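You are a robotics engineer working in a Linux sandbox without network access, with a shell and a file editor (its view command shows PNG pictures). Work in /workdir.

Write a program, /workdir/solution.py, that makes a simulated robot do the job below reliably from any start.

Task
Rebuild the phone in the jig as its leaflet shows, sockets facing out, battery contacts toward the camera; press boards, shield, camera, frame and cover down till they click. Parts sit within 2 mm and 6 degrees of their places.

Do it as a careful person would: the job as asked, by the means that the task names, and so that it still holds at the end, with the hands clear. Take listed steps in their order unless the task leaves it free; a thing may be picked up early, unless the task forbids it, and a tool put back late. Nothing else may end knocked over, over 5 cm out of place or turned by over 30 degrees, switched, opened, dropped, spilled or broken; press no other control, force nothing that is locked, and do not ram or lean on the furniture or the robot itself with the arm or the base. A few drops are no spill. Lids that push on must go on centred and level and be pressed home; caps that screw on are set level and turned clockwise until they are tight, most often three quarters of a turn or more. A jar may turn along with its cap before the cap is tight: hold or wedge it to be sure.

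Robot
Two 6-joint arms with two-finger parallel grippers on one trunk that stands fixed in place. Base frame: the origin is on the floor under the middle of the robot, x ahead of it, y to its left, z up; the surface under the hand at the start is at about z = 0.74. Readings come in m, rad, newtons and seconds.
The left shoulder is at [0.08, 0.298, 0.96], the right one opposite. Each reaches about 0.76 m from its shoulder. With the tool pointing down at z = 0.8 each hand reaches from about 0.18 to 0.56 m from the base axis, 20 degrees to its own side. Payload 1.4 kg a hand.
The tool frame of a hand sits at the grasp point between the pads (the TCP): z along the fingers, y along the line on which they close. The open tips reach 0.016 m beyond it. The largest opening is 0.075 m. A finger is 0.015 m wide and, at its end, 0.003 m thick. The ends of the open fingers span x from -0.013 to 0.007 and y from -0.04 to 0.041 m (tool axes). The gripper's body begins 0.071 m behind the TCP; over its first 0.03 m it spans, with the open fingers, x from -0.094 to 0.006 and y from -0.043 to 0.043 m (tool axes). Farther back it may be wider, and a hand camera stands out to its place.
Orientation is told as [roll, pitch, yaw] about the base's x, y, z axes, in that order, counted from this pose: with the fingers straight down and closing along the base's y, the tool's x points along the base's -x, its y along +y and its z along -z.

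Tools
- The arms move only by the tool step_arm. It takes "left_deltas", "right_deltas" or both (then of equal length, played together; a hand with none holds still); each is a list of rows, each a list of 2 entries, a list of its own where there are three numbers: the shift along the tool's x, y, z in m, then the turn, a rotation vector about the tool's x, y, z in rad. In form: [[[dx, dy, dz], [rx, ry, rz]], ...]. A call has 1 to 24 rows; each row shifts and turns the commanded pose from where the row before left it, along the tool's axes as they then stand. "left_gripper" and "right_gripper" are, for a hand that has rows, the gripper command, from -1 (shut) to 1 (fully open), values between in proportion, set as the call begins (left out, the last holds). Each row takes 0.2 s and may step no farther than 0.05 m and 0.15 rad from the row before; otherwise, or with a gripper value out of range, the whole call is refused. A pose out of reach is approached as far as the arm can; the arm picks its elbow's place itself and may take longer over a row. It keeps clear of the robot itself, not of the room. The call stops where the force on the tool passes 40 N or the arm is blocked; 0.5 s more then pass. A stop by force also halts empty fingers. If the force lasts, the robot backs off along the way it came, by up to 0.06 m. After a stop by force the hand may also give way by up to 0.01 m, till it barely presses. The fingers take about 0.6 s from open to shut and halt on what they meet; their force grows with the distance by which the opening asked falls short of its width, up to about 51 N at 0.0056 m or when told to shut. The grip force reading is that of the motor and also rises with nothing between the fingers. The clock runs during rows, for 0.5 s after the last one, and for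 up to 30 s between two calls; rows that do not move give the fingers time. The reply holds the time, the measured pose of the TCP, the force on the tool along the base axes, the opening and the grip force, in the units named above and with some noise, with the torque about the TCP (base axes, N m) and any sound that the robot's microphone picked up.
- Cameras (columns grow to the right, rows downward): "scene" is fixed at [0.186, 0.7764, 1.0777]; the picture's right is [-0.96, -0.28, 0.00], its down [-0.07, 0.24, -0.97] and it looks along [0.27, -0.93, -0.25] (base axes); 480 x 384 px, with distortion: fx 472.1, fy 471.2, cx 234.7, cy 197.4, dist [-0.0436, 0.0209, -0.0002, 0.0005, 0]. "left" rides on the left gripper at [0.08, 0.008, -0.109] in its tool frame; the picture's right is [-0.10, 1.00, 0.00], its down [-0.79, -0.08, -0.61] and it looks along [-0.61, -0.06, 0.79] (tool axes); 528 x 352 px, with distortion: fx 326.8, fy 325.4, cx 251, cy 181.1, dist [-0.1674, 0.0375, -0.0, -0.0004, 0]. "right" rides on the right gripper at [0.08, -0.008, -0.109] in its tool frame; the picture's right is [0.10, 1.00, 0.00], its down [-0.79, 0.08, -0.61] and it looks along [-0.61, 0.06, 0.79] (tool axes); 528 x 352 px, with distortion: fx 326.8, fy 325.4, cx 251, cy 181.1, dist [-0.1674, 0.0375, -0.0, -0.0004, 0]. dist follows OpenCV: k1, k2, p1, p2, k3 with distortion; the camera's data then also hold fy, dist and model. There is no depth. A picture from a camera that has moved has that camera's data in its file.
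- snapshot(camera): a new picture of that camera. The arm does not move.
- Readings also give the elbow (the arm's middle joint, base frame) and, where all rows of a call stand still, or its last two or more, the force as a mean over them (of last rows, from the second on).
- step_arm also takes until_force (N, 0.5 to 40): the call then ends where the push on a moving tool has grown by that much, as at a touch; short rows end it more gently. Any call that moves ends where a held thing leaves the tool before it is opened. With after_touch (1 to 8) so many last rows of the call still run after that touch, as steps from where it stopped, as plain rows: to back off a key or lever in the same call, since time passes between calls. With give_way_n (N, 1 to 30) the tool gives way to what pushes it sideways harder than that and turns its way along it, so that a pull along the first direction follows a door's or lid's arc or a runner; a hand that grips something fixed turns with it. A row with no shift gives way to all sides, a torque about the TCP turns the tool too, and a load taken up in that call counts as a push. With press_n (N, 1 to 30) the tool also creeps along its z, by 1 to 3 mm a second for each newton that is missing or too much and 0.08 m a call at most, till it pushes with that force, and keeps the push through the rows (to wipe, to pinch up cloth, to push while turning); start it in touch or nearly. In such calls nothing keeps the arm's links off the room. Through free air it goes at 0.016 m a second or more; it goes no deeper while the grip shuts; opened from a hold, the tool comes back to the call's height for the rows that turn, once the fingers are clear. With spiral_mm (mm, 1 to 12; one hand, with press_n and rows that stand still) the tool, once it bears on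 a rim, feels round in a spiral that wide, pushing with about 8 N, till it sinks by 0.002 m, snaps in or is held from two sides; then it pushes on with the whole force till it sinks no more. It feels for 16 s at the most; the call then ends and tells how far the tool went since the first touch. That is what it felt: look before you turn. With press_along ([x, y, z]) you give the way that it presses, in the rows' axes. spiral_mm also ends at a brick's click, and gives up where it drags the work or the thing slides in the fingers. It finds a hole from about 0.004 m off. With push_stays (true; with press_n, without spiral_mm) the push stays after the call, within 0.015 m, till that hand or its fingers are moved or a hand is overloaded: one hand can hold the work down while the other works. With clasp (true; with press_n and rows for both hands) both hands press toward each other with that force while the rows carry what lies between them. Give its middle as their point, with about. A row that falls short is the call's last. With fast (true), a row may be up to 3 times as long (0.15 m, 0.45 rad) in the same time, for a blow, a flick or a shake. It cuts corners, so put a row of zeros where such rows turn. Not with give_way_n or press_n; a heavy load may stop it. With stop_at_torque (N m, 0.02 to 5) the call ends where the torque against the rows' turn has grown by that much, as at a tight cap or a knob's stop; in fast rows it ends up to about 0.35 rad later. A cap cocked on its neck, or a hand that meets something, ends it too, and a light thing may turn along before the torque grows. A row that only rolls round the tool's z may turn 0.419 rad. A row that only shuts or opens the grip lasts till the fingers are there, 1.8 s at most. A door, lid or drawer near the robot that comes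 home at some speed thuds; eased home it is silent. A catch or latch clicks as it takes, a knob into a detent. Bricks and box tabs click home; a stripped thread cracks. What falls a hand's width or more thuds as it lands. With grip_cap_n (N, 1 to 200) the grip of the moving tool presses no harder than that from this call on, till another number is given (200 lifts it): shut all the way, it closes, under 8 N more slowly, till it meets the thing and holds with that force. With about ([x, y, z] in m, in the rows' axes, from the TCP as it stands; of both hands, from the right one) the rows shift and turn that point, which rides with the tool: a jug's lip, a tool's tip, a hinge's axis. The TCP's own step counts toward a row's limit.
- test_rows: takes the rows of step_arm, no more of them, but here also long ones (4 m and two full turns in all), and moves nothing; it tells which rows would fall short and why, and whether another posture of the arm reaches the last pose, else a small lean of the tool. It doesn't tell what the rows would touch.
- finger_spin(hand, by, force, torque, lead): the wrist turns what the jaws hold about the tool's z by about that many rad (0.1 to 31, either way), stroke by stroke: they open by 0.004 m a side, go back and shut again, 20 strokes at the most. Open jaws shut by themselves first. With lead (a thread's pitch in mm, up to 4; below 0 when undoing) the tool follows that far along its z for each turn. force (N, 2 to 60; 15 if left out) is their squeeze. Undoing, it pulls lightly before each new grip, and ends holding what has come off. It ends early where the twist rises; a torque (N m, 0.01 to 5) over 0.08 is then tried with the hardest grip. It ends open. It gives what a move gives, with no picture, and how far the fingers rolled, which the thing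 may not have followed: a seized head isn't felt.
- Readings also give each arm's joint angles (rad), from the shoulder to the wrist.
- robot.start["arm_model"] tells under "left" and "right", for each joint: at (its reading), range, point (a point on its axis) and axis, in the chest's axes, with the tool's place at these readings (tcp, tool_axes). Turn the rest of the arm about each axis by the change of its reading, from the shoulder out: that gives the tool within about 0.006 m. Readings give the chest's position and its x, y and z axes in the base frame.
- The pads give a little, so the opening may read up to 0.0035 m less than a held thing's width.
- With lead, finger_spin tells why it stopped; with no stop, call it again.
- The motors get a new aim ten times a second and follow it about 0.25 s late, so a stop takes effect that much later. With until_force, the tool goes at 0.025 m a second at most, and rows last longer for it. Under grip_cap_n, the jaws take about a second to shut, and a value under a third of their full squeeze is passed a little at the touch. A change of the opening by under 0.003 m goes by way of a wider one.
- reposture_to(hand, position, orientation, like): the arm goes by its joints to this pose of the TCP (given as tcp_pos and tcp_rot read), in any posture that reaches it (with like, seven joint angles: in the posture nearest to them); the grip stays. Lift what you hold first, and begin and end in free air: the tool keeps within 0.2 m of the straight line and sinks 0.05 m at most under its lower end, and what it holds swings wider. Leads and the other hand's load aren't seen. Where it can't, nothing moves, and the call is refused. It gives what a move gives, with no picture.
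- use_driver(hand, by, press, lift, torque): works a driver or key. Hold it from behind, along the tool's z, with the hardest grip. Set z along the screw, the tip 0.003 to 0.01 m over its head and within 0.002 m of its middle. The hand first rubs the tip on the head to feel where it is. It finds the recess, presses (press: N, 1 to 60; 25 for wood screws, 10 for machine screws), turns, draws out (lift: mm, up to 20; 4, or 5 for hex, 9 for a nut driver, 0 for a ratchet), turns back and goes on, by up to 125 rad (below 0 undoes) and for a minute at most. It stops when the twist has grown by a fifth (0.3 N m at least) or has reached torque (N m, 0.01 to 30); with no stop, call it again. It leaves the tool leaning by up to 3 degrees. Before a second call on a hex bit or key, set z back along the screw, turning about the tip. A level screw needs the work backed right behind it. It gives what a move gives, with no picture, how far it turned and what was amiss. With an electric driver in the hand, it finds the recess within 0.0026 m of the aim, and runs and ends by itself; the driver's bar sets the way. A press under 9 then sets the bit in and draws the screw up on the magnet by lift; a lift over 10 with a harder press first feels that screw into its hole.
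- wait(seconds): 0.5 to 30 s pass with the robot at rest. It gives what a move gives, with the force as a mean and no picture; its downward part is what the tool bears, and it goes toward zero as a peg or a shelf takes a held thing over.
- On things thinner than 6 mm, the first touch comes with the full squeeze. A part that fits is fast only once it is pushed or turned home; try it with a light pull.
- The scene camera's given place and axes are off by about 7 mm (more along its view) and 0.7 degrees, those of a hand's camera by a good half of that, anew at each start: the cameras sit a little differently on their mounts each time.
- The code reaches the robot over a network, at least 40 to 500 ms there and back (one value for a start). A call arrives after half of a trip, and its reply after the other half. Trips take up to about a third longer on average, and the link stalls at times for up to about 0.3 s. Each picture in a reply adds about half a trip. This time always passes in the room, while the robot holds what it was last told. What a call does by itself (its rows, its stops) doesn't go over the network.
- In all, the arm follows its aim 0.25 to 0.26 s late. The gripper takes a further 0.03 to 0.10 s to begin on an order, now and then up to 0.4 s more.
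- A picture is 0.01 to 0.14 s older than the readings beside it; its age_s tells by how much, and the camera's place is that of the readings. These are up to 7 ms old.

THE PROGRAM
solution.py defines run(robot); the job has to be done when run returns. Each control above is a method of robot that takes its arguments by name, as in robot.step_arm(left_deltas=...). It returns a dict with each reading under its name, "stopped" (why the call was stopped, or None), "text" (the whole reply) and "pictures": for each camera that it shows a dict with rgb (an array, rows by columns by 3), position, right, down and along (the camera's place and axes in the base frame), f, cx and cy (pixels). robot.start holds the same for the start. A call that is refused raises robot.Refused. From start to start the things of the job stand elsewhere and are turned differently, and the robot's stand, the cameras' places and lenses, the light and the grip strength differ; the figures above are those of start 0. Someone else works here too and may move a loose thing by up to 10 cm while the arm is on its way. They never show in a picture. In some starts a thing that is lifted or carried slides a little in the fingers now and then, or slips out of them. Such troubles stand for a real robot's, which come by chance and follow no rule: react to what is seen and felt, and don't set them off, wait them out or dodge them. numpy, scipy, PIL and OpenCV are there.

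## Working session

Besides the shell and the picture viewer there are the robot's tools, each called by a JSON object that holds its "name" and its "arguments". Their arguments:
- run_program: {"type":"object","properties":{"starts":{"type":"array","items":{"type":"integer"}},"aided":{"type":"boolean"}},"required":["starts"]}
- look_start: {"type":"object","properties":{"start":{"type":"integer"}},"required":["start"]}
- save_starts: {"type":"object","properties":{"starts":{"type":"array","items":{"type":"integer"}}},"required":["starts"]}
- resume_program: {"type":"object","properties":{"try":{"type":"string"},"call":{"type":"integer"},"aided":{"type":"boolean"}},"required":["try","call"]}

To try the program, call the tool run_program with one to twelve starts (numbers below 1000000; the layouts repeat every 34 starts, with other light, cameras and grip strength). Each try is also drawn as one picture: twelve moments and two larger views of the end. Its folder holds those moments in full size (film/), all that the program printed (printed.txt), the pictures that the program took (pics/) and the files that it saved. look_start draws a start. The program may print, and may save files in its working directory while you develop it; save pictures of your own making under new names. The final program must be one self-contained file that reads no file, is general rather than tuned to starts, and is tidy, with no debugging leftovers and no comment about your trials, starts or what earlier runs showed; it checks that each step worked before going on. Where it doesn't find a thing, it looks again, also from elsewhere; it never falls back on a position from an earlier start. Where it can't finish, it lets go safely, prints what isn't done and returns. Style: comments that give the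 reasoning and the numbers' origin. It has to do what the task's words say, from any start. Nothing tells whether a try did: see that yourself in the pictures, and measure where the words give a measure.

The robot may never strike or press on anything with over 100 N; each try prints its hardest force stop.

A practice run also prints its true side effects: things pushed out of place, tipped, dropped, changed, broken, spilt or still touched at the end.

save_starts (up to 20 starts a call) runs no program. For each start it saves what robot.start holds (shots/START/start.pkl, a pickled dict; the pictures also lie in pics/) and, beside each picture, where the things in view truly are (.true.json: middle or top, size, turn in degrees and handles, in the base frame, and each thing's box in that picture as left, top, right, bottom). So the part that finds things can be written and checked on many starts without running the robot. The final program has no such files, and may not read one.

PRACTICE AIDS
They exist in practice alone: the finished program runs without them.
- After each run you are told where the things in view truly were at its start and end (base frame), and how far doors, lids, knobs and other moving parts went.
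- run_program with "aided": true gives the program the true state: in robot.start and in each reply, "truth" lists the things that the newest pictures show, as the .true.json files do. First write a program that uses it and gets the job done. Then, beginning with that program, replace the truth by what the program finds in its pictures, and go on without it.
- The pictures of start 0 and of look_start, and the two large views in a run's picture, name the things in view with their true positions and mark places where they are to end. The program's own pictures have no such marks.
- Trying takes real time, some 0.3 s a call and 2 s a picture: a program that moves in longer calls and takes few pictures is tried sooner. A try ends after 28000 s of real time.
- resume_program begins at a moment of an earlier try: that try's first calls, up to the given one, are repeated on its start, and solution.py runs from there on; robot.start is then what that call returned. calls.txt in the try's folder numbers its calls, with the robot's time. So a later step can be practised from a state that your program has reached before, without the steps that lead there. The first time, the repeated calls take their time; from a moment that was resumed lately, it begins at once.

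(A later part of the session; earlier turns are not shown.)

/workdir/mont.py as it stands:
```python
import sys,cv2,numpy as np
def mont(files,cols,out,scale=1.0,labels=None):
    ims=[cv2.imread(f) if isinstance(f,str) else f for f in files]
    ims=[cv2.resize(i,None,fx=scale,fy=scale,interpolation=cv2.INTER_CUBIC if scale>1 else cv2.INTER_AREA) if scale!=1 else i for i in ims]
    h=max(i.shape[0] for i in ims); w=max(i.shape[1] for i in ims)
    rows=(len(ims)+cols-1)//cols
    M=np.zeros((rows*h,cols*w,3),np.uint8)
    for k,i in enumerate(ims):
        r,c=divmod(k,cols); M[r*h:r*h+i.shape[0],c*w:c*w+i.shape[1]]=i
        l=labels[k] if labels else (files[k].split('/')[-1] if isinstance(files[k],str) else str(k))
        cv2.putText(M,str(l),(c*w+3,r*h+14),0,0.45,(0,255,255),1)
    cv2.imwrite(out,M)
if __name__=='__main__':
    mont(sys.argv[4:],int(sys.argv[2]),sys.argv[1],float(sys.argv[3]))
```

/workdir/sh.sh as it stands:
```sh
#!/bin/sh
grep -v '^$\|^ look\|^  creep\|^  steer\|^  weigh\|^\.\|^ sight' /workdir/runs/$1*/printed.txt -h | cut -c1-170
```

{"name": "run_program", "arguments": {"starts": [55,38], "aided": true}}

```text
start 55: the program ran to its end; ended at 667 s after 428 calls; force stops 0; side effects: ph shield is still touched; picture: runs/043_start55/film.png
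truly, at the start (base frame, m): blue earphone socket middle [0.498, 0.278, 0.756], turned -77.0 degrees; round gold buzzer motor middle [0.519, 0.185, 0.756], turned -77.0 degrees; black ringer speaker middle [0.47, 0.192, 0.756], turned -77.0 degrees; slim black battery middle [0.451, -0.143, 0.757], turned 22.0 degrees; teal logic board middle [0.553, 0.28, 0.756], turned -77.0 degrees; silver shield cover middle [0.586, 0.206, 0.753], turned -77.0 degrees; square camera module middle [0.509, 0.232, 0.758], turned -77.0 degrees; green port board middle [0.457, 0.255, 0.756], turned -77.0 degrees; white middle frame middle [0.53, -0.062, 0.755], turned -68.0 degrees; red back cover middle [0.562, -0.148, 0.755], turned -68.0 degrees; white parts board middle [0.524, 0.227, 0.747], turned -77.0 degrees; black spares board middle [0.553, 0.453, 0.747], turned -90.0 degrees; grey parts board middle [0.522, -0.115, 0.749], turned -68.0 degrees; stripped grey chassis middle [0.623, 0.048, 0.767], turned -90.0 degrees
truly, at the end (base frame, m): blue earphone socket middle [0.498, 0.278, 0.756], turned -77.0 degrees; round gold buzzer motor middle [0.791, -0.037, 0.746], turned 104.0 degrees; black ringer speaker middle [0.47, 0.192, 0.756], turned -77.0 degrees; slim black battery middle [0.451, -0.143, 0.757], turned 22.0 degrees; teal logic board middle [0.632, 0.048, 0.77], turned -90.0 degrees; silver shield cover middle [0.646, 0.059, 0.771], turned -89.0 degrees; square camera module middle [0.669, 0.048, 0.771], turned -88.0 degrees; green port board middle [0.457, 0.255, 0.756], turned -77.0 degrees; white middle frame middle [0.53, -0.062, 0.755], turned -68.0 degrees; red back cover middle [0.562, -0.148, 0.755], turned -68.0 degrees; stripped grey chassis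 middle [0.623, 0.048, 0.767], turned -90.0 degrees; grey parts board middle [0.522, -0.115, 0.749], turned -68.0 degrees; white parts board middle [0.524, 0.227, 0.747], turned -77.0 degrees; phone rebuild leaflet middle [0.878, 0.05, 0.873], turned -82.0 degrees; red scrap tray middle [0.678, 0.438, 0.75], turned -90.0 degrees; black spares board middle [0.553, 0.453, 0.747], turned -90.0 degrees

start 38: the program ran to its end; ended at 1021 s after 923 calls; force stops 0; side effects: none; picture: runs/043_start38/film.png
truly, at the start (base frame, m): blue earphone socket middle [0.488, 0.155, 0.756], turned -78.0 degrees; round gold buzzer motor middle [0.508, 0.061, 0.756], turned -78.0 degrees; black ringer speaker middle [0.459, 0.069, 0.756], turned -78.0 degrees; slim black battery middle [0.397, -0.278, 0.757], turned 38.0 degrees; teal logic board middle [0.543, 0.156, 0.756], turned -78.0 degrees; silver shield cover middle [0.575, 0.081, 0.753], turned -78.0 degrees; square camera module middle [0.498, 0.108, 0.758], turned -78.0 degrees; green port board middle [0.446, 0.132, 0.756], turned -78.0 degrees; white middle frame middle [0.449, -0.178, 0.755], turned -52.0 degrees; red back cover middle [0.504, -0.252, 0.755], turned -52.0 degrees; white parts board middle [0.513, 0.103, 0.747], turned -78.0 degrees; grey parts board middle [0.456, -0.231, 0.749], turned -52.0 degrees; cracked display middle [0.503, 0.353, 0.756], turned -90.0 degrees; black spares board middle [0.503, 0.353, 0.747], turned -90.0 degrees; stripped grey chassis middle [0.573, -0.052, 0.767], turned -90.0 degrees; red scrap tray middle [0.628, 0.338, 0.75], turned -90.0 degrees
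truly, at the end (base frame, m): blue earphone socket middle [0.619, -0.035, 0.77], turned -89.0 degrees; round gold buzzer motor middle [0.619, -0.069, 0.77], turned -90.0 degrees; teal logic board middle [0.582, -0.052, 0.77], turned -90.0 degrees; silver shield cover middle [0.596, -0.041, 0.771], turned -90.0 degrees; square camera module middle [0.619, -0.052, 0.771], turned -90.0 degrees; green port board middle [0.525, -0.042, 0.77], turned -90.0 degrees; white middle frame middle [0.573, -0.052, 0.77], turned -90.0 degrees; red back cover middle [0.573, -0.052, 0.773], turned -90.0 degrees; grey parts board middle [0.456, -0.231, 0.749], turned -52.0 degrees; cracked display middle [0.503, 0.353, 0.756], turned -90.0 degrees; black spares board middle [0.503, 0.353, 0.747], turned -90.0 degrees; white parts board middle [0.513, 0.103, 0.747], turned -78.0 degrees
```

```bash
cd /workdir; ls runs | tail -4; ./sh.sh 043_start55 | tail -70
```

```text
041_start40
042_start3
043_start38
043_start55
INSPECT[79] logic board [-0.2 -0.  -0.  -0.5 -0.6 -0.5] sd [0.2 0.3 0.2 0.2 0.2 0.3] True 0
   TRUTH[79] logic board xy [-0.   0.2] yaw 0.0 tilt 1 [0.769, 0.774] chassis [0.623, 0.049, 0.768] -92.0
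The logic board has clicked in 0.2 mm and 0.9 degrees off its place.
===== shield
pick[79] shield left 0 45
picked[103] tip [ 0.  -1.5  1.4] rot [-0.4 -0.8 -0. ] 19.7
hover[122]  edge [-1.   0.8  5.1 -1.   0.9 -1.1] F [ 0.1 -1.1 -0.9] tips [-0.1 -1.5  1.6] 19.7
   [153] t=236.6  ['heard: snap']
rubbed[153]  edge [0.6 0.7 1.  0.1 0.1 0.5] F [ 0.5 -0.2  1.9] tips [-0.  -1.6  1.5] 19.7
INSPECT[160] shield [ 0.2  0.1 -0.1  0.2 -0.   0.7] sd [0.2 0.3 0.2 0.5 0.6 1. ] True 0
   TRUTH[160] shield xy [0.  0.4] yaw 1.0 tilt 0 [0.77, 0.773] chassis [0.623, 0.048, 0.767] -90.0
The shield has clicked in 0.3 mm and 0.8 degrees off its place.
===== camera
pick[160] camera left 0 50
picked[175] tip [-0.1 -1.3  2.5] rot [ 0.2 -0.9 -0.7] 11.0
   [190] t=297.5  ['heard: snap']
hover[191]  edge [ 0.1 -0.1  0.2 -0.4  0.   0.2] F [ 0.8 -0.8 -0.5] tips [ 0.  -1.2  2.2] 11.0
rubbed[191]  edge [ 0.1 -0.1  0.2 -0.4  0.   0.2] F [ 0.8 -0.8 -0.5] tips [ 0.  -1.2  2.2] 11.0
INSPECT[197] camera [-0.1 -0.5  0.1 -0.9 -0.8  2.2] sd [0.3 0.4 0.2 1.1 1.3 2. ] True 0
   TRUTH[197] camera xy [-0.  -0.1] yaw 1.0 tilt 0 [0.767, 0.775] chassis [0.623, 0.048, 0.767] -90.0
The camera has clicked in 0.5 mm and 2.5 degrees off its place.
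===== buzzer
pick[197] buzzer left 0 50
picked[211] tip [-0.2 -0.8  1.9] rot [-0.4 -0.7 -0.6] 9.8
hover[218]  edge [-0.  -0.7  5.5 -0.2 -0.1 -0. ] F [ 2.  -0.7  0.4] tips [-0.3 -0.8  2. ] 9.8
   [222] t=350.4 stopped in row 1 (left hand): the held thing left the tool; the commanded pose is now the measured one []
stopped in row 1 (left hand): the held thing left the tool; the commanded pose is now the measured one
RECOVER[222] 6.7
   TRUTH[222] buzzer xy [ 67.8 121.3] yaw 194.0 tilt 90 [0.738, 0.753] chassis [0.623, 0.048, 0.767] -90.0
SEARCH[223]
FOUND[228] [682.2  40.4 768.6   1.5   0.  -92. ]
   TRUTH[228] buzzer xy [ 67.8 121.3] yaw 194.0 tilt 90 [0.738, 0.753] chassis [0.623, 0.048, 0.767] -90.0
pick[228] buzzer left 0 50
the buzzer is not where it was
RECOVER[232] 15.0
   TRUTH[232] buzzer xy [ 67.8 121.3] yaw 194.0 tilt 90 [0.738, 0.753] chassis [0.623, 0.048, 0.767] -90.0
SEARCH[232]
FOUND[234] [673.1  51.1 773.1   0.4  -2.8 -92.2]
   TRUTH[234] buzzer xy [ 67.8 121.3] yaw 194.0 tilt 90 [0.738, 0.753] chassis [0.623, 0.048, 0.767] -90.0
pick[234] buzzer left 0 50
no good hold of the buzzer
RECOVER[315] 14.6
   TRUTH[315] buzzer xy [ 67.8 121.3] yaw 194.0 tilt 90 [0.738, 0.753] chassis [0.623, 0.048, 0.767] -90.0
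pick[315] buzzer left 0 50
no good hold of the buzzer
RECOVER[378] 14.4
   TRUTH[378] buzzer xy [ 67.8 121.3] yaw 194.0 tilt 90 [0.738, 0.753] chassis [0.623, 0.048, 0.767] -90.0
pick[379] buzzer left 0 50
no good hold of the buzzer
RECOVER[428] 15.2
   TRUTH[428] buzzer xy [ 67.8 121.3] yaw 194.0 tilt 90 [0.738, 0.753] chassis [0.623, 0.048, 0.767] -90.0
Traceback (most recent call last):
  File "/workdir/devh.py", line 137, in main
    if J.bench.parts[i] not in J.bench.built: J.install(J.bench.parts[i])
                                              ~~~~~~~~~^^^^^^^^^^^^^^^^^^
  File "/workdir/devh.py", line 92, in g
    r=f(self,*a,**k)
  File "/workdir/prog.py", line 1718, in install
    self.recover(part)
    ~~~~~~~~~~~~^^^^^^
  File "/workdir/devh.py", line 92, in g
    r=f(self,*a,**k)
  File "/workdir/devh.py", line 91, in g
    if before: before(self,*a,**k)
               ~~~~~~^^^^^^^^^^^^^
  File "/workdir/devh.py", line 113, in cnt
    if fails[0]>MAXFAIL: raise RuntimeError('too many recoveries')
                         ^^^^^^^^^^^^^^^^^^^^^^^^^^^^^^^^^^^^^^^^^
RuntimeError: too many recoveries
END calls 428 real 755
```

```bash
cd /workdir; ./sh.sh 043_start38 | cut -c1-150
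```

```text
===== logic board
pick[6] logic board left 0 50
picked[19] tip [-0.1  0.   1.3] rot [-1.1  0.2  0.3] 14.9
hover[28]  edge [ 0.4 -0.1  3.9 -0.7  0.1 -0. ] F [ 8.9 -8.2 -1.3] tips [13.  14.6  1.4] 14.9
   [31] t=57.8  ['heard: snap']
rubbed[31]  edge [ 0.8 -0.6 -1.1 -0.5 -0.   0.1] F [-0.3  1.8 -1. ] tips [13.  14.6  1.4] 14.9
INSPECT[38] logic board [ 0.1  0.3 -0.2 -0.3 -0.4 -0.2] sd [0.2 0.3 0.1 0.2 0.2 0.3] True 0
   TRUTH[38] logic board xy [-0.   0.2] yaw 0.0 tilt 0 [0.768, 0.772] chassis [0.573, -0.052, 0.767] -90.0
The logic board has clicked in 0.4 mm and 0.5 degrees off its place.
===== shield
pick[38] shield right 0 45
picked[65] tip [ 0.2 -2.   1.5] rot [ 0.1 -0.6 -0.1] 19.5
hover[92]  edge [ 0.3 -0.1  4.7  1.   1.5  1.1] F [-5.9 -3.7  0.6] tips [ 0.1 -2.2  1.1] 19.5
rubbed[110]  edge [ 0.2 -0.   1.2 -2.   0.5  0.2] F [ 1.3 -0.3  1.6] tips [ 0.  -1.8  1.4] 19.5
   [111] t=148.1  ['heard: snap']
   [112] t=149.3  ['heard: pop, pop']
INSPECT[118] shield [-0.6 -0.5  1.   1.1  0.4  1.5] sd [0.2 0.2 0.2 0.5 0.6 0.6] True 2
   TRUTH[118] shield xy [-1.  -0.6] yaw 1.0 tilt 0 [0.771, 0.774] chassis [0.573, -0.052, 0.767] -90.0
The shield has clicked in 1.3 mm and 1.9 degrees off its place.
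Something has popped; pressing the logic board again.
TOUCH[118] logic board
   [130] t=171.1  ['heard: snap']
Something has popped; pressing the shield again.
TOUCH[141] shield
===== camera
pick[160] camera right 0 35
picked[227] tip [-0.1  0.5  1.9] rot [-0.9 -0.1  0.2] 10.9
hover[238]  edge [ 0.1 -0.4  3.  -0.5 -0.3 -0.2] F [-3.5 -2.   0.1] tips [-0.1  0.5  2. ] 10.9
   [245] t=276.8  ['heard: snap']
rubbed[245]  edge [-0.4  0.   1.2 -0.4 -0.4 -0.1] F [ 0.8 -0.3  0.9] tips [-0.1  0.4  2. ] 10.9
INSPECT[252] camera [ 0.1  0.1  0.1  0.  -0.1 -0.8] sd [0.2 0.2 0.1 0.7 0.8 1.4] True 1
   TRUTH[252] camera xy [-0.  -0.1] yaw 0.0 tilt 0 [0.767, 0.775] chassis [0.573, -0.052, 0.767] -90.0
The camera has clicked in 0.2 mm and 0.8 degrees off its place.
Something has popped; pressing the shield again.
TOUCH[252] shield
Something has popped; pressing the logic board again.
TOUCH[278] logic board
   [305] t=342.9  ['heard: snap']
===== buzzer
pick[307] buzzer right 0 35
picked[334] tip [ 0.1 -0.5  1.5] rot [ 0.1 -0.3 -0. ] 9.6
hover[342]  edge [ 0.4 -0.3  5.2 -0.6 -0.2 -0.1] F [3.  2.4 0.5] tips [-0.  -0.5  1.6] 9.6
rubbed[354]  edge [-0.1  0.1  0.3 -1.1  0.1 -0.1] F [-2.4 -1.   1.8] tips [-0.  -0.5  1.5] 9.6
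INSPECT[361] buzzer [-0.3 -0.1  0.2 -4.7  4.4  0. ] sd [0.2 0.3 0.1 0.6 0.6 0.8] False 0
   TRUTH[361] buzzer xy [-0.1 -0.7] yaw -2.0 tilt 5 [0.768, 0.773] chassis [0.573, -0.052, 0.767] -90.0
The buzzer lies 0.4 mm and 6.4 degrees off its place.
===== earphone socket
pick[361] earphone socket right 0 45
picked[374] tip [-0.   1.   1.6] rot [0.2 0.8 0.2] 7.9
TAMP[374]
   TRUTH[362] buzzer xy [-0.1 -0.7] yaw -2.0 tilt 5 [0.768, 0.773] chassis [0.573, -0.052, 0.767] -90.0
hover[385]  edge [-0.7 -0.   2.6 -0.2  0.5  0.3] F [-3.  -0.6  0.8] tips [-0.   1.1  1.6] 7.9
TAMPED[394]
INSPECT[398] buzzer [-0.2 -0.5 -0.2  0.1  6.3 -0. ] sd [0.2 0.3 0.2 0.6 0.7 0.8] False 0
   TRUTH[398] buzzer xy [-0.1  0.3] yaw -1.0 tilt 0 [0.767, 0.772] chassis [0.573, -0.052, 0.767] -90.0
The buzzer lies 0.6 mm and 6.3 degrees off its place.
TAMP[398]
   TRUTH[398] buzzer xy [-0.1  0.3] yaw -1.0 tilt 0 [0.767, 0.772] chassis [0.573, -0.052, 0.767] -90.0
hover[413]  edge [ 0.6 -0.7  1.7 -0.3 -0.2 -0.3] F [-7.2 -4.4  1.3] tips [-0.   0.7  0.5] 7.9
TAMPED[440]
INSPECT[444] buzzer [-0.2 -0.2  0.1 -6.7  0.   0. ] sd [0.2 0.3 0.1 0.6 0.7 0.8] False 0
   TRUTH[444] buzzer xy [-0.1 -0.7] yaw -2.0 tilt 10 [0.767, 0.774] chassis [0.573, -0.052, 0.767] -90.0
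The buzzer lies 0.3 mm and 6.7 degrees off its place.
TAMP[444]
   TRUTH[444] buzzer xy [-0.1 -0.7] yaw -2.0 tilt 10 [0.767, 0.774] chassis [0.573, -0.052, 0.767] -90.0
hover[500]  edge [-0.1  0.3  2.2 -1.3 -1.  -0.5] F [ 5.   2.  -2.3] tips [-0.3  2.4  1.2] 7.9
TAMPED[515]
INSPECT[519] buzzer [-0.2 -0.1 -0.1  4.4  4.5  0. ] sd [0.2 0.3 0.2 0.6 0.7 0.8] False 0
   TRUTH[519] buzzer xy [-0.1 -0.7] yaw -3.0 tilt 1 [0.767, 0.772] chassis [0.573, -0.052, 0.767] -90.0
The buzzer lies 0.2 mm and 6.3 degrees off its place.
hover[519]  edge [ 67.8 -23.4  25.1 -11.7  -5.6  35.9] F [-2.3 -0.2 -0.4] tips [-0.3  2.6  0.2] 7.9
SETDOWN[519]
pick[530] earphone socket right 0 45
picked[556] tip [0.3 1.  2.7] rot [0.1 0.3 0.1] 7.9
hover[570]  edge [-1.1 -0.4  2.4 -0.9  0.3 -0.1] F [1.1 0.4 0.5] tips [-0.1  1.5  1.2] 7.9
rubbed[582]  edge [-0.2 -0.2  1.  -0.4 -0.1 -0.4] F [-1.2 -0.8  1.2] tips [-0.2  1.5  1.2] 7.9
INSPECT[589] earphone socket [ 0.4  0.  -0.   0.   0.3  0.3] sd [0.2 0.3 0.1 0.7 0.8 1.1] False 0
   TRUTH[589] earphone socket xy [ 0.6 -0.4] yaw 0.0 tilt 0 [0.767, 0.772] chassis [0.573, -0.052, 0.767] -90.0
   TRUTH[589] buzzer xy [-0.1 -0.7] yaw -4.0 tilt 0 [0.767, 0.772] chassis [0.573, -0.052, 0.767] -90.0
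The earphone socket lies 0.4 mm and 0.4 degrees off its place.
===== port board
pick[589] port board left 0 30
picked[601] tip [-0.1 -0.5  1.6] rot [-0.8 -0.3  0.2] 8.3
hover[610]  edge [ 0.5 -0.1  2.5  0.   0.3 -0.1] F [-2.   2.6  0. ] tips [ 0.4 -0.3  1.7] 8.3
   [621] t=679.3  ['heard: snap']
rubbed[621]  edge [-0.3 -0.2  0.2 -0.6  0.5  0.2] F [-4.3  4.5 -0.5] tips [ 0.5 -0.3  1.6] 8.3
INSPECT[628] port board [ 0.1  0.   0.2 -1.2  0.  -0.2] sd [0.2 0.2 0.2 0.7 0.6 0.7] True 0
   TRUTH[628] port board xy [ 0.5 -0. ] yaw 0.0 tilt 0 [0.767, 0.772] chassis [0.573, -0.052, 0.767] -90.0
   TRUTH[628] buzzer xy [-0.1  0.3] yaw -10.0 tilt 0 [0.767, 0.772] chassis [0.573, -0.052, 0.767] -90.0
The port board has clicked in 0.2 mm and 1.2 degrees off its place.
===== speaker
pick[628] speaker right 0 20
picked[649] tip [-0.1  0.2  1.5] rot [ 0.9 -0.   0.4] 15.8
hover[664]  edge [-0.6 -0.1  4.2  0.1 -0.1  0.1] F [-2.5 -1.3  0.2] tips [-0.2  0.2  1.6] 15.8
rubbed[698]  edge [-0.1 -0.1  0.2 -0.1 -0.1  0. ] F [-4.5 -1.3  4.7] tips [-0.3  0.2  1.6] 15.8
INSPECT[705] speaker [-0.3  0.2  0.1  0.2  0.  -0.2] sd [0.2 0.2 0.1 0.7 0.7 1. ] False 0
   TRUTH[705] speaker xy [-0.  0.] yaw 0.0 tilt 0 [0.767, 0.772] chassis [0.573, -0.052, 0.767] -90.0
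   TRUTH[705] buzzer xy [-0.1 -0.7] yaw 0.0 tilt 0 [0.767, 0.772] chassis [0.573, -0.052, 0.767] -90.0
The speaker lies 0.4 mm and 0.3 degrees off its place.
===== frame
pick[705] frame right 0 25
picked[720] tip [ 0.   0.8 -1. ] rot [ 0.4 -0.7  0.5] 58.1
hover[732]  edge [-0.2  3.7  7.5 -6.1 -0.2  0.1] F [2.9 2.1 2.1] tips [ -0.1 -27.2  -0.8] 58.1
hooked[780]  edge [-0.  -0.2  0.2 -0.5  0.1 -0.2] F [2.7 0.4 3.7] tips [ -0.  -27.4  -0.8] 58.4
   [781] t=845.7  ['heard: snap']
INSPECT[788] frame [ 0.  -0.1 -0.2 -0.3  0.3  0. ] sd [0.1 0.1 0.2 0.1 0.1 0.1] True 0
   TRUTH[788] frame xy [-0.1  0.1] yaw 0.0 tilt 0 [0.766, 0.774] chassis [0.573, -0.052, 0.767] -90.0
   TRUTH[788] buzzer xy [-0.1 -0.7] yaw 0.0 tilt 0 [0.767, 0.772] chassis [0.573, -0.052, 0.767] -90.0
The frame has clicked in 0.0 mm and 0.4 degrees off its place.
===== battery
pick[788] battery right -90 20
picked[800] tip [-2.4  0.1  3.1] rot [ 0.2 -0.2 -0.1] 44.9
SETDOWN[800]
pick[813] battery right 0 25
picked[827] tip [-0.1 -1.2  3.2] rot [ 0.2  0.7 -0. ] 38.9
hover[840]  edge [-0.   0.4  8.2 -0.4 -0.5 -0.1] F [-6.8 -4.3  1. ] tips [-0.  -1.1  3.3] 38.9
rubbed[850]  edge [ 0.6 -0.4  3.4 -0.6 -0.7 -0.2] F [-4.7 -3.6  0.8] tips [-0.  -1.   3.3] 38.9
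INSPECT[857] battery [-0.2  0.1  0.1  1.4  0.1  0. ] sd [0.2 0.2 0.1 0.2 0.3 0.3] False 0
   TRUTH[857] battery xy [-0.6  0.7] yaw 0.0 tilt 0 [0.767, 0.774] chassis [0.573, -0.052, 0.767] -90.0
   TRUTH[857] buzzer xy [-0.1 -0.7] yaw 0.0 tilt 0 [0.767, 0.772] chassis [0.573, -0.052, 0.767] -90.0
The battery lies 0.3 mm and 1.4 degrees off its place.
===== cover
pick[857] cover right 0 25
picked[869] tip [ 0.  -2.3  1.5] rot [-0.3 -0.1  0.4] 58.1
hover[877]  edge [ 0.2  3.7  4.3 -6.  -0.3 -0.2] F [5.9 2.5 0.5] tips [ -0.  -30.2   1.4] 58.1
   [915] t=1007.9  ['heard: snap']
hooked[915]  edge [ 0.2 -0.8 -0.2 -0.1  0.1  0. ] F [5.4 3.  4. ] tips [ -0.3 -28.7   1.2] 58.1
INSPECT[922] cover [-0.1 -0.3 -0.2 -0.1 -0.6  0.1] sd [0.1 0.1 0.2 0.1 0.2 0.1] True 0
   TRUTH[922] cover xy [-0.1  0.1] yaw 0.0 tilt 0 [0.771, 0.775] chassis [0.573, -0.052, 0.767] -90.0
   TRUTH[922] buzzer xy [-0.1 -0.7] yaw 0.0 tilt 0 [0.767, 0.772] chassis [0.573, -0.052, 0.767] -90.0
The cover has clicked in 0.4 mm and 0.6 degrees off its place.
END calls 923 real 1345
```

```bash
cd /workdir; grep -n "" runs/043_start55/printed.txt | sed -n '/===== buzzer/,/SEARCH/p' | cut -c1-260; sed -n 215,225p runs/043_start55/calls.txt | cut -c1-400; cat zz.py
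```

```text
129:===== buzzer
130:.ck 197 t=308.7 real=356
131:pick[197] buzzer left 0 50
132: look[199] l 0.2s q0.74 d [ 1.2  0.2 -0.7  0.  -0.1 -0.1] whi0.68 buz0.75 ear0.75 por0.70 spe0.95 fin0.76
133:  creep[202] (2.5 4.4 18.8) (0.8 -0.6 5.5) (-0.1 -1.8 0.8) rot [ 0.3 -0.5  0.3]
134: look[203] l 0.2s q0.50 d [ 1.1  0.1  0.9 -0.1 -0.   0. ] whi0.44 buz0.75 ear0.69 por0.46 spe0.82 fin0.72
135:  creep[207] (-0.0 -0.8 9.1) (2.2 -3.6 2.3) (-1.0 -3.7 -3.2) (-0.7 -1.4 -0.9) (-0.1 0.6 0.5) rot [-0.4 -0.5 -0.6]
136: look[208] l 0.2s q0.46 d [-0.2  0.3 -0.3  0.   0.1  0. ] whi0.41 buz0.73 ear0.49 por0.36 spe0.85 fin0.70
137: look[210] l 0.2s q0.47 d [-0.2  0.4  0.1  0.   0.   0. ] whi0.42 buz0.72 ear0.51 por0.39 spe0.85 fin0.77
138:picked[211] tip [-0.2 -0.8  1.9] rot [-0.4 -0.7 -0.6] 9.8
139:.ck 211 t=332.8 real=378
140: look[213] l 0.3s q0.64 d [ 1.7 -0.7  0.1 -0.1 -0.2 -0. ] jig0.30 cha0.68 fin0.81 buz0.80
141:.look[213]  edge [-1.8  4.7 54.4  1.  -0.4  0.9] F [-10.5   5.9   0.5] tips [-0.2 -0.8  1.9] 9.8
142:  creep[215] (0.4 -0.1 6.8) (0.2 -1.8 0.6) rot [-0.5  0.1 -0.2]
143: look[216] l 0.5s q0.65 d [ 0.   0.9 -0.4 -0.  -0.  -0. ] jig0.20 cha0.67 fin0.81 buz0.75
144:.look[216]  edge [-0.8 -2.   9.7 -0.5 -0.  -0.1] F [-1.9  1.3  0.6] tips [-0.3 -0.8  2. ] 9.8
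145:  creep[217] (-0.7 -1.9 5.6) (-0.0 -0.3 1.7) rot [-0.2 -0.2 -0.2]
146: look[218] l 0.5s q0.64 d [-0.3  0.1 -0.3 -0.   0.  -0. ] jig0.23 cha0.66 fin0.80 buz0.73
147:.look[218]  edge [-0.  -0.7  5.5 -0.2 -0.1 -0. ] F [ 2.  -0.7  0.4] tips [-0.3 -0.8  2. ] 9.8
148:hover[218]  edge [-0.  -0.7  5.5 -0.2 -0.1 -0. ] F [ 2.  -0.7  0.4] tips [-0.3 -0.8  2. ] 9.8
149:   [222] t=350.4 stopped in row 1 (left hand): the held thing left the tool; the commanded pose is now the measured one []
150:  steer[222] (-0.0 -0.7 5.5|0.7 2.0 0.4) (0.2 -0.9 1.5|-2.8 -4.5 1.0) (1.0 -0.8 0.8|-3.3 -5.5 0.6) (1.3 0.2 1.2|-2.6 -3.2 1.1)
151:stopped in row 1 (left hand): the held thing left the tool; the commanded pose is now the measured one
152:RECOVER[222] 6.7
153:   TRUTH[222] buzzer xy [ 67.8 121.3] yaw 194.0 tilt 90 [0.738, 0.753] chassis [0.623, 0.048, 0.767] -90.0
154:SEARCH[223]
215 341.7 s step_arm
216 342.2 s snapshot
217 344.2 s step_arm
218 344.8 s snapshot
219 346.7 s step_arm
220 347.9 s step_arm
221 349.2 s step_arm
222 350.4 s step_arm
223 352.2 s step_arm
224 354.5 s step_arm
225 355.0 s snapshot
"""zz.py RUN name|- mode half_x half_y scale cols looks..."""
import sys,glob
from devh import *
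from mont import mont
run,name,mode,hx,hy,sc,cols=sys.argv[1:8]
ims=[zoom(loadview(glob.glob(f'runs/{run}*/z/{int(k):03d}.pkl')[0]),None if name=='-' else name,(int(hx),int(hy)),float(sc),mode) for k in sys.argv[8:]]
mont(ims,int(cols),'v/m.png',1,sys.argv[8:])
```

View /workdir/runs/043_start55/film.png

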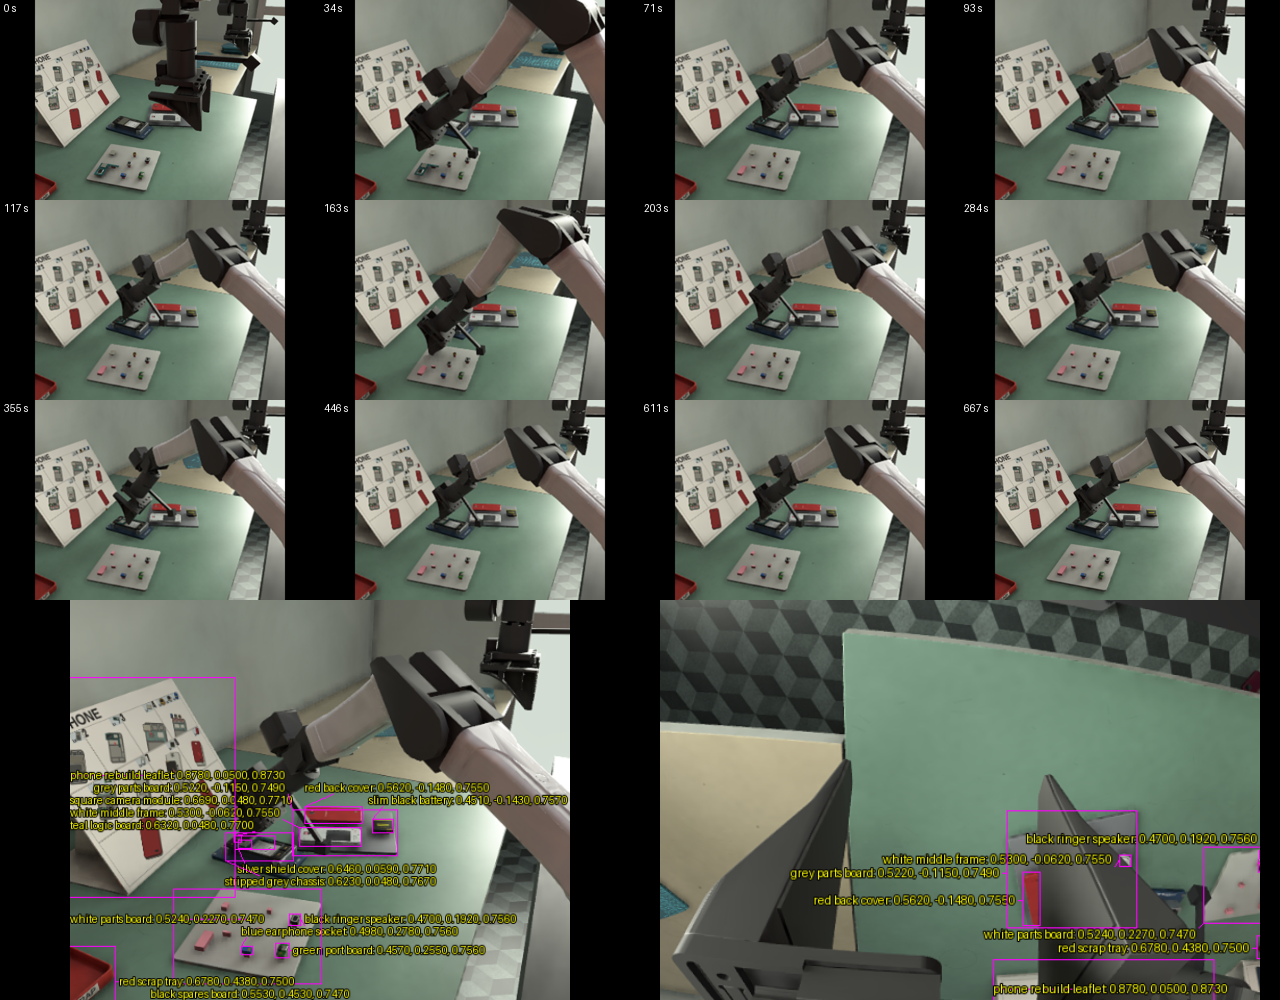

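```bash
cd /workdir; grep -n "" runs/043_start38/printed.txt | sed -n '/^[0-9]*:===== buzzer/,/^[0-9]*:TAMP\[444/p' | cut -c1-280
```

```text
188:===== buzzer
189:.ck 307 t=345.8 real=397
190:pick[307] buzzer right 0 35
191: look[309] r 0.2s q0.74 d [-1.1  1.  -0.8  0.1  0.1  0.2] whi0.72 buz0.62 ear0.77 por0.69 spe0.92 fin0.86
192:  creep[313] (-0.8 4.4 20.1) (-1.5 1.5 10.7) (-0.9 0.3 2.9) (-0.6 0.2 1.2) rot [ 0.5  0.4 -0.1]
193: look[314] r 0.2s q0.72 d [ 1.4 -1.1  1.7  0.  -0.1 -0.3] whi0.68 buz0.66 ear0.71 por0.66 spe0.89 fin0.87
194:  creep[324] (0.9 1.4 10.1) (1.2 0.4 4.3) (1.5 -0.3 0.9) (0.8 -0.7 -1.6) (-0.2 -0.9 -1.6) (-0.2 -0.2 -1.2) (-0.2 -0.2 -1.2) (-0.2 -0.2 -1.1) (0.2 -0.9 -1.1) (0.6 -1.1 -1.2) (-0.1 -1.1 -1.4) rot [0.2 0.2 0.3]
195: look[325] r 0.2s q0.70 d [ 0.   0.1 -0.7 -0.1  0.  -0. ] whi0.62 buz0.74 ear0.86 por0.64 spe0.90 fin0.87
196:  creep[330] (-0.2 -1.3 -2.2) (-0.2 -0.4 -1.9) (-0.2 -0.4 -1.7) (-0.2 -0.5 -1.8) (0.1 0.0 -1.5) (0.0 0.3 -0.1) rot [0.5 0.  0.1]
197: look[331] r 0.2s q0.72 d [-0.1  0.3 -0.4 -0.   0.1 -0. ] whi0.65 buz0.73 ear0.86 por0.68 spe0.91 fin0.88
198: look[333] r 0.2s q0.72 d [-0.1  0.2 -0.1  0.  -0.   0.1] whi0.66 buz0.61 ear0.87 por0.67 spe0.91 fin0.86
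199:picked[334] tip [ 0.1 -0.5  1.5] rot [ 0.1 -0.3 -0. ] 9.6
200:.ck 334 t=371.2 real=422
201: look[336] r 0.3s q0.63 d [ 0.9 -0.7  1.   0.  -0.  -0.1] jig0.59 cha0.64 fin0.69 buz0.73
202:.look[336]  edge [ 0.8  2.5 52.9  1.3  0.2 -0.6] F [-9.3 -4.5 -0.2] tips [ 0.1 -0.5  1.5] 9.6
203:  creep[339] (-0.5 1.6 9.3) (0.1 0.3 3.1) (0.4 -0.5 -0.4) rot [-0.4 -0.2  0. ]
204: look[340] r 0.4s q0.69 d [-0.1 -0.2 -0.2 -0.1 -0.1 -0.1] jig0.44 cha0.71 fin0.73 buz0.66
205:.look[340]  edge [ 0.6 -0.8  8.4 -0.6 -0.2 -0.2] F [0.3 0.2 0.8] tips [ 0.  -0.5  1.6] 9.6
206:  creep[341] (0.5 -0.8 4.6) (0.0 -0.4 1.9) rot [-0.6 -0.2 -0.2]
207: look[342] r 0.6s q0.68 d [ 0.  -0.4 -0.5 -0.1 -0.1 -0. ] jig0.45 cha0.70 fin0.72 buz0.70
208:.look[342]  edge [ 0.4 -0.3  5.2 -0.6 -0.2 -0.1] F [3.  2.4 0.5] tips [-0.  -0.5  1.6] 9.6
209:hover[342]  edge [ 0.4 -0.3  5.2 -0.6 -0.2 -0.1] F [3.  2.4 0.5] tips [-0.  -0.5  1.6] 9.6
210: look[348] r 0.5s q0.67 d [-0.1  0.2  0.2  0.   0.1  0.1] jig0.40 cha0.69 fin0.68 buz0.73
211:.look[348]  edge [-0.8  0.3  1.1 -0.9  0.2 -0. ] F [1.6 1.5 1.4] tips [-0.  -0.5  1.5] 9.6
212:  steer[348] (0.4 -0.3 5.2|-2.4 3.0 0.5) (0.5 -0.4 4.4|-0.2 -0.2 1.8) (1.1 -1.5 0.9|1.7 -3.3 -0.2) (0.4 0.3 0.9|4.0 -6.6 1.2) (-0.6 0.0 0.6|1.2 -3.5 2.0) (-0.5 0.4 0.7|-1.5 1.6 1.4)
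213: look[354] r 0.5s q0.67 d [ 0.3 -0.1 -0.   0.   0.  -0. ] jig0.40 cha0.69 fin0.67 buz0.74
214:.look[354]  edge [-0.1  0.1  0.3 -1.1  0.1 -0.1] F [-2.4 -1.   1.8] tips [-0.  -0.5  1.5] 9.6
215:  steer[354] (-0.8 0.3 1.1|-1.5 1.6 1.4) (-0.4 0.4 0.8|-0.7 1.1 1.8) (-0.8 0.1 0.7|-0.8 0.9 1.6) (-0.5 0.2 0.6|0.2 1.0 0.2) (-0.3 -0.1 0.7|-1.3 0.6 -0.2) (-0.2 -0.2 0.3|1.0 -2.4 1.8)
216:rubbed[354]  edge [-0.1  0.1  0.3 -1.1  0.1 -0.1] F [-2.4 -1.   1.8] tips [-0.  -0.5  1.5] 9.6
217: look[359] r 0.4s q0.73 d [-0.3  0.6 -1.   0.   0.   0. ] jig0.29 cha0.75 buz0.79 fin0.79
218: look[361] r 0.6s q0.60 d [-0.1  0.1  1.   0.1 -0.  -0. ] jig0.50 cha0.62 buz0.86 fin0.78
219:  weigh 32.9 [-0.2  0.3  0.1 -1.   0.1  0. ]
220:  weigh 22.1 [ 0.   0.2  0.1 -0.2 -6.2 -0. ]
221:  weigh 14.8 [-0.   0.1  0.1  4.5 -4.5  0. ]
222:  weigh 18.0 [-0.1  0.   0.1  6.4 -0.   0. ]
223:  weigh 19.1 [-0.3  0.1  0.1  4.4  4.5 -0. ]
224:  weigh 22.9 [-0.3  0.1  0.1 -0.4  6.3  0. ]
225:  weigh 33.5 [-0.3 -0.1  0.2 -4.7  4.4  0. ]
226:  weigh 33.0 [-0.2 -0.1  0.1 -6.1  0.2 -0. ]
227:  weigh 28.7 [-0.   0.   0.1 -4.5 -4.2 -0. ]
228:INSPECT[361] buzzer [-0.3 -0.1  0.2 -4.7  4.4  0. ] sd [0.2 0.3 0.1 0.6 0.6 0.8] False 0
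229:   TRUTH[361] buzzer xy [-0.1 -0.7] yaw -2.0 tilt 5 [0.768, 0.773] chassis [0.573, -0.052, 0.767] -90.0
230:The buzzer lies 0.4 mm and 6.4 degrees off its place.
231:===== earphone socket
232:.ck 361 t=398.4 real=461
233:pick[361] earphone socket right 0 45
234: look[363] r 0.2s q0.86 d [-1.6  1.6 -0.4 -0.1 -0.2  0.3] whi0.87 ear0.74 fin0.79
235:  creep[366] (-3.7 3.2 21.3) (-1.1 -0.7 5.3) (-0.5 -1.0 1.6) rot [ 0.3  0.3 -0.1]
236: look[367] r 0.2s q0.73 d [ 1.7 -1.2  0.8 -0.  -0.  -0.2] whi0.74 ear0.74 por0.58 spe0.87 fin0.84
237:  creep[370] (1.4 0.6 9.6) (1.9 -2.5 -1.3) (1.4 -1.7 -1.7) (-1.0 0.8 -0.5) rot [0.1 0.7 0.1]
238: look[371] r 0.2s q0.61 d [ 0.7 -0.4 -0.   0.  -0.  -0.1] whi0.61 ear0.54 por0.52 spe0.81 fin0.82
239: look[373] r 0.2s q0.62 d [ 0.2 -0.1 -0.1  0.   0.  -0. ] whi0.63 ear0.39 por0.57 spe0.81 fin0.80
240:picked[374] tip [-0.   1.   1.6] rot [0.2 0.8 0.2] 7.9
241:.ck 374 t=415.6 real=482
242:TAMP[374]
243:   TRUTH[362] buzzer xy [-0.1 -0.7] yaw -2.0 tilt 5 [0.768, 0.773] chassis [0.573, -0.052, 0.767] -90.0
244: look[376] r 0.5s q0.68 d [-0.3 -1.5 -1.8 -0.1 -0.  -0.1] jig0.43 cha0.70 fin0.72 ear0.57
245:.look[376]  edge [ 3.6 -2.8 33.9 -1.  -0.8 -0.5] F [ 8.4  3.9 -2.1] tips [0.  1.  1.6] 7.9
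246:  creep[380] (-1.3 5.5 22.8) (-0.8 1.2 8.5) (-0.6 -0.3 2.7) (0.0 -1.1 -0.4) rot [0.2 0.4 0.3]
247: look[381] r 0.5s q0.67 d [1.  0.3 0.7 0.1 0.1 0. ] jig0.47 cha0.68 fin0.75 ear0.60
248:.look[381]  edge [-0.7 -0.4  9.5  0.   0.4  0.4] F [-0.7 -0.2  1.1] tips [-0.   1.1  1.6] 7.9
249:  creep[384] (-0.9 -0.3 6.3) (0.4 -1.8 -0.2) (0.4 -2.0 -1.7) (-0.6 0.4 -0.3) rot [-0.1  0.3  0.3]
250: look[385] r 0.5s q0.64 d [-0.1  0.  -0.4  0.1  0.   0. ] jig0.35 cha0.66 fin0.76 ear0.49
251:.look[385]  edge [-0.7 -0.   2.6 -0.2  0.5  0.3] F [-3.  -0.6  0.8] tips [-0.   1.1  1.6] 7.9
252:hover[385]  edge [-0.7 -0.   2.6 -0.2  0.5  0.3] F [-3.  -0.6  0.8] tips [-0.   1.1  1.6] 7.9
253: look[391] r 0.6s q0.64 d [-0.2  0.3 -0.2  0.1 -0.   0. ] jig0.39 cha0.66 fin0.76 ear0.57
254:.look[391]  edge [-0.3 -0.4 -0.6 -0.3  0.5 -0.1] F [-3.8 -1.8  0.8] tips [-0.1  1.2  1.5] 7.9
255:  steer[391] (-0.7 -0.0 2.6|0.6 -3.0 0.8) (-0.6 0.1 2.5|1.6 -2.9 0.8) (-0.2 -0.0 1.5|3.6 -7.7 1.2) (-0.1 -0.4 0.4|2.6 -6.1 1.8) (-0.0 -0.3 -0.5|1.5 -4.8 1.6) (0.1 -0.1 -0.6|1.8 -3.8 0.8)
256:.push[392] [0 0] 3 edge [-0.2 -0.5 -2.  -0.4  0.7  0.2] F [-0.6  0.5  4.9] tips [-0.1  1.2  1.5] 7.9
257:TAMPED[394]
258: look[396] r 1.0s q0.75 d [ 0.4  0.7  0.5  0.1 -0.1 -0. ] jig0.61 cha0.77 buz0.79 fin0.72 ear0.60
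259: look[398] r 0.6s q0.67 d [-0.3  0.1 -0.3  0.1 -0.   0. ] jig0.65 cha0.67 buz0.77 fin0.68 ear0.36
260:  weigh 24.0 [ 0.1 -0.7 -0.1  0.6  0.4  0. ]
261:  weigh 14.7 [ 0.2 -0.4 -0.1  0.2 -6.3  0. ]
262:  weigh 19.8 [ 0.3 -0.2 -0.1  4.5 -4.4  0. ]
263:  weigh 21.1 [ 0.2 -0.1 -0.1  6.3  0.1  0. ]
264:  weigh 25.0 [-0.1 -0.2 -0.2  4.3  4.4 -0. ]
265:  weigh 25.0 [-0.2 -0.5 -0.2  0.1  6.3 -0. ]
266:  weigh 15.0 [-0.  -0.5 -0.2 -4.3  4.7 -0. ]
267:  weigh 10.8 [-0.  -0.4 -0.1 -6.4 -0.   0. ]
268:  weigh 13.6 [ 0.1 -0.4 -0.1 -4.5 -4.6  0. ]
269:INSPECT[398] buzzer [-0.2 -0.5 -0.2  0.1  6.3 -0. ] sd [0.2 0.3 0.2 0.6 0.7 0.8] False 0
270:   TRUTH[398] buzzer xy [-0.1  0.3] yaw -1.0 tilt 0 [0.767, 0.772] chassis [0.573, -0.052, 0.767] -90.0
271:The buzzer lies 0.6 mm and 6.3 degrees off its place.
272:TAMP[398]
273:   TRUTH[398] buzzer xy [-0.1  0.3] yaw -1.0 tilt 0 [0.767, 0.772] chassis [0.573, -0.052, 0.767] -90.0
274: look[400] r 0.4s q0.65 d [-0.8  1.  -1.4  0.   0.   0. ] jig0.51 cha0.67 fin0.71 ear0.37
275:.look[400]  edge [ 4.1 -3.6 33.2 -1.3 -0.3  0.1] F [ 3.7  1.3 -0.9] tips [-0.1  0.7  0.5] 7.9
276:  creep[407] (-1.5 6.2 18.9) (-1.7 3.8 12.1) (-0.4 -0.8 3.1) (-0.2 -2.2 -1.4) (0.0 -2.4 -2.5) (-0.2 -1.5 -2.1) (-0.6 -0.1 -1.6) rot [ 0.2 -0.1  0.3]
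277: look[408] r 0.5s q0.68 d [ 0.4 -0.3  1.1 -0.  -0.  -0.1] jig0.41 cha0.70 fin0.71 ear0.43
278:.look[408]  edge [ 0.   0.7  8.6  0.2 -0.1  0.1] F [-8.1 -4.8  1.3] tips [-0.   0.6  0.5] 7.9
279:  creep[412] (0.1 0.7 5.6) (-0.5 2.6 6.5) (-0.0 1.7 3.1) (0.8 -0.8 -1.3) (0.8 -0.6 -1.3) rot [-0.3 -0.3 -0.2]
280: look[413] r 0.7s q0.67 d [-0.2  0.2  0.   0.   0.   0. ] jig0.45 cha0.68 fin0.71 ear0.33
281:.look[413]  edge [ 0.6 -0.7  1.7 -0.3 -0.2 -0.3] F [-7.2 -4.4  1.3] tips [-0.   0.7  0.5] 7.9
282:hover[413]  edge [ 0.6 -0.7  1.7 -0.3 -0.2 -0.3] F [-7.2 -4.4  1.3] tips [-0.   0.7  0.5] 7.9
283: look[419] r 0.6s q0.66 d [-0.2  0.3 -0.3  0.   0.1  0.1] jig0.38 cha0.68 fin0.70 ear0.40
284:.look[419]  edge [-0.6  1.   1.3  0.6  0.1 -0.3] F [-0.3  0.4  1.1] tips [-0.1  0.9  0.5] 7.9
285:  steer[419] (0.6 -0.7 1.7|4.4 -7.2 1.3) (-0.9 0.5 2.5|-0.2 3.2 0.7) (-0.4 0.3 1.7|1.3 -1.8 1.0) (-1.0 0.8 1.1|4.4 -8.2 1.7) (-0.9 1.2 1.7|0.2 0.3 1.3) (-0.5 1.2 1.7|-0.4 -0.3 1.1)
286: look[425] r 0.6s q0.66 d [ 0.3 -0.1  0.7 -0.  -0.1 -0.1] jig0.39 cha0.68 fin0.69 ear0.39
287:.look[425]  edge [-0.4  0.9  1.1  0.7 -0.  -0.1] F [-3.2 -0.9  1.7] tips [-0.1  1.   0.4] 7.9
288:  steer[425] (-0.6 1.0 1.3|-0.4 -0.3 1.1) (-0.6 0.9 1.0|1.2 -0.3 1.4) (-0.6 0.6 0.7|1.4 -4.6 2.2) (-0.6 0.8 0.8|0.4 -0.2 2.4) (-0.7 0.6 0.5|0.2 -1.7 2.5) (-0.7 0.5 0.3|0.9 -3.2 1.7)
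289: look[431] r 0.7s q0.67 d [ 0.5 -0.1  0.6 -0.  -0.1  0. ] jig0.44 cha0.69 fin0.70 ear0.41
290:.look[431]  edge [-0.4  1.2  0.9  0.1 -0.2 -0. ] F [-7.2 -5.1  1.5] tips [-0.1  1.   0.4] 7.9
291:  steer[431] (-0.4 0.9 1.1|0.9 -3.2 1.7) (-0.2 0.9 0.8|2.7 -6.1 2.0) (-0.5 1.4 1.4|-2.8 4.0 2.0) (-0.2 1.0 0.7|1.7 -1.1 2.6) (-0.3 1.1 0.7|0.8 -1.2 3.4) (-0.5 0.7 0.5|5.1 -7.2 1.5)
292: look[437] r 0.7s q0.66 d [-0.1  0.   0.2 -0.   0.   0. ] jig0.42 cha0.67 fin0.70 ear0.40
293:.look[437]  edge [-0.1  1.   1.   0.1 -0.3 -0.1] F [-2.2 -2.1  2. ] tips [-0.1  1.1  0.4] 7.9
294:  steer[437] (-0.4 1.2 0.9|5.1 -7.2 1.5) (-0.4 1.6 1.4|-2.5 2.5 2.8) (-0.6 2.0 1.3|-2.6 4.6 3.5) (-0.3 1.7 0.9|0.2 -1.9 3.6) (-0.4 2.1 1.2|-2.1 4.2 4.3) (0.1 1.0 0.9|2.1 -2.2 2.0)
295:.push[438] [0 0] 3 edge [ 0.   0.6 -0.4  0.1 -0.3 -0.1] F [2.4 2.2 5.5] tips [-0.1  1.1  0.4] 7.9
296:TAMPED[440]
297: look[442] r 0.6s q0.74 d [-0.2  0.2 -0.4 -0.   0.   0. ] jig0.38 cha0.77 buz0.74 fin0.71 ear0.44
298: look[444] r 0.6s q0.65 d [-0.2  0.2 -0.3  0.  -0.  -0. ] jig0.62 cha0.65 buz0.72 fin0.68 ear0.35
299:  weigh 15.2 [-0.2  0.5  0.1 -0.7  0.   0. ]
300:  weigh 10.9 [ 0.1  0.3  0.1 -0.3 -6.5 -0. ]
301:  weigh 2.8 [-0.1 -0.1  0.   4.6 -4.6  0. ]
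302:  weigh 5.4 [-0.1 -0.1  0.   6.5 -0.   0. ]
303:  weigh 6.9 [-0.4  0.   0.1  4.5  4.6  0. ]
304:  weigh 12.2 [-0.5  0.3  0.2 -0.3  6.4  0. ]
305:  weigh 17.7 [-0.4 -0.1  0.1 -4.9  4.5  0. ]
306:  weigh 23.1 [-0.2 -0.2  0.1 -6.7  0.   0. ]
307:  weigh 16.7 [-0.   0.   0.  -4.9 -4.5 -0. ]
308:INSPECT[444] buzzer [-0.2 -0.2  0.1 -6.7  0.   0. ] sd [0.2 0.3 0.1 0.6 0.7 0.8] False 0
309:   TRUTH[444] buzzer xy [-0.1 -0.7] yaw -2.0 tilt 10 [0.767, 0.774] chassis [0.573, -0.052, 0.767] -90.0
310:The buzzer lies 0.3 mm and 6.7 degrees off its place.
311:TAMP[444]
```

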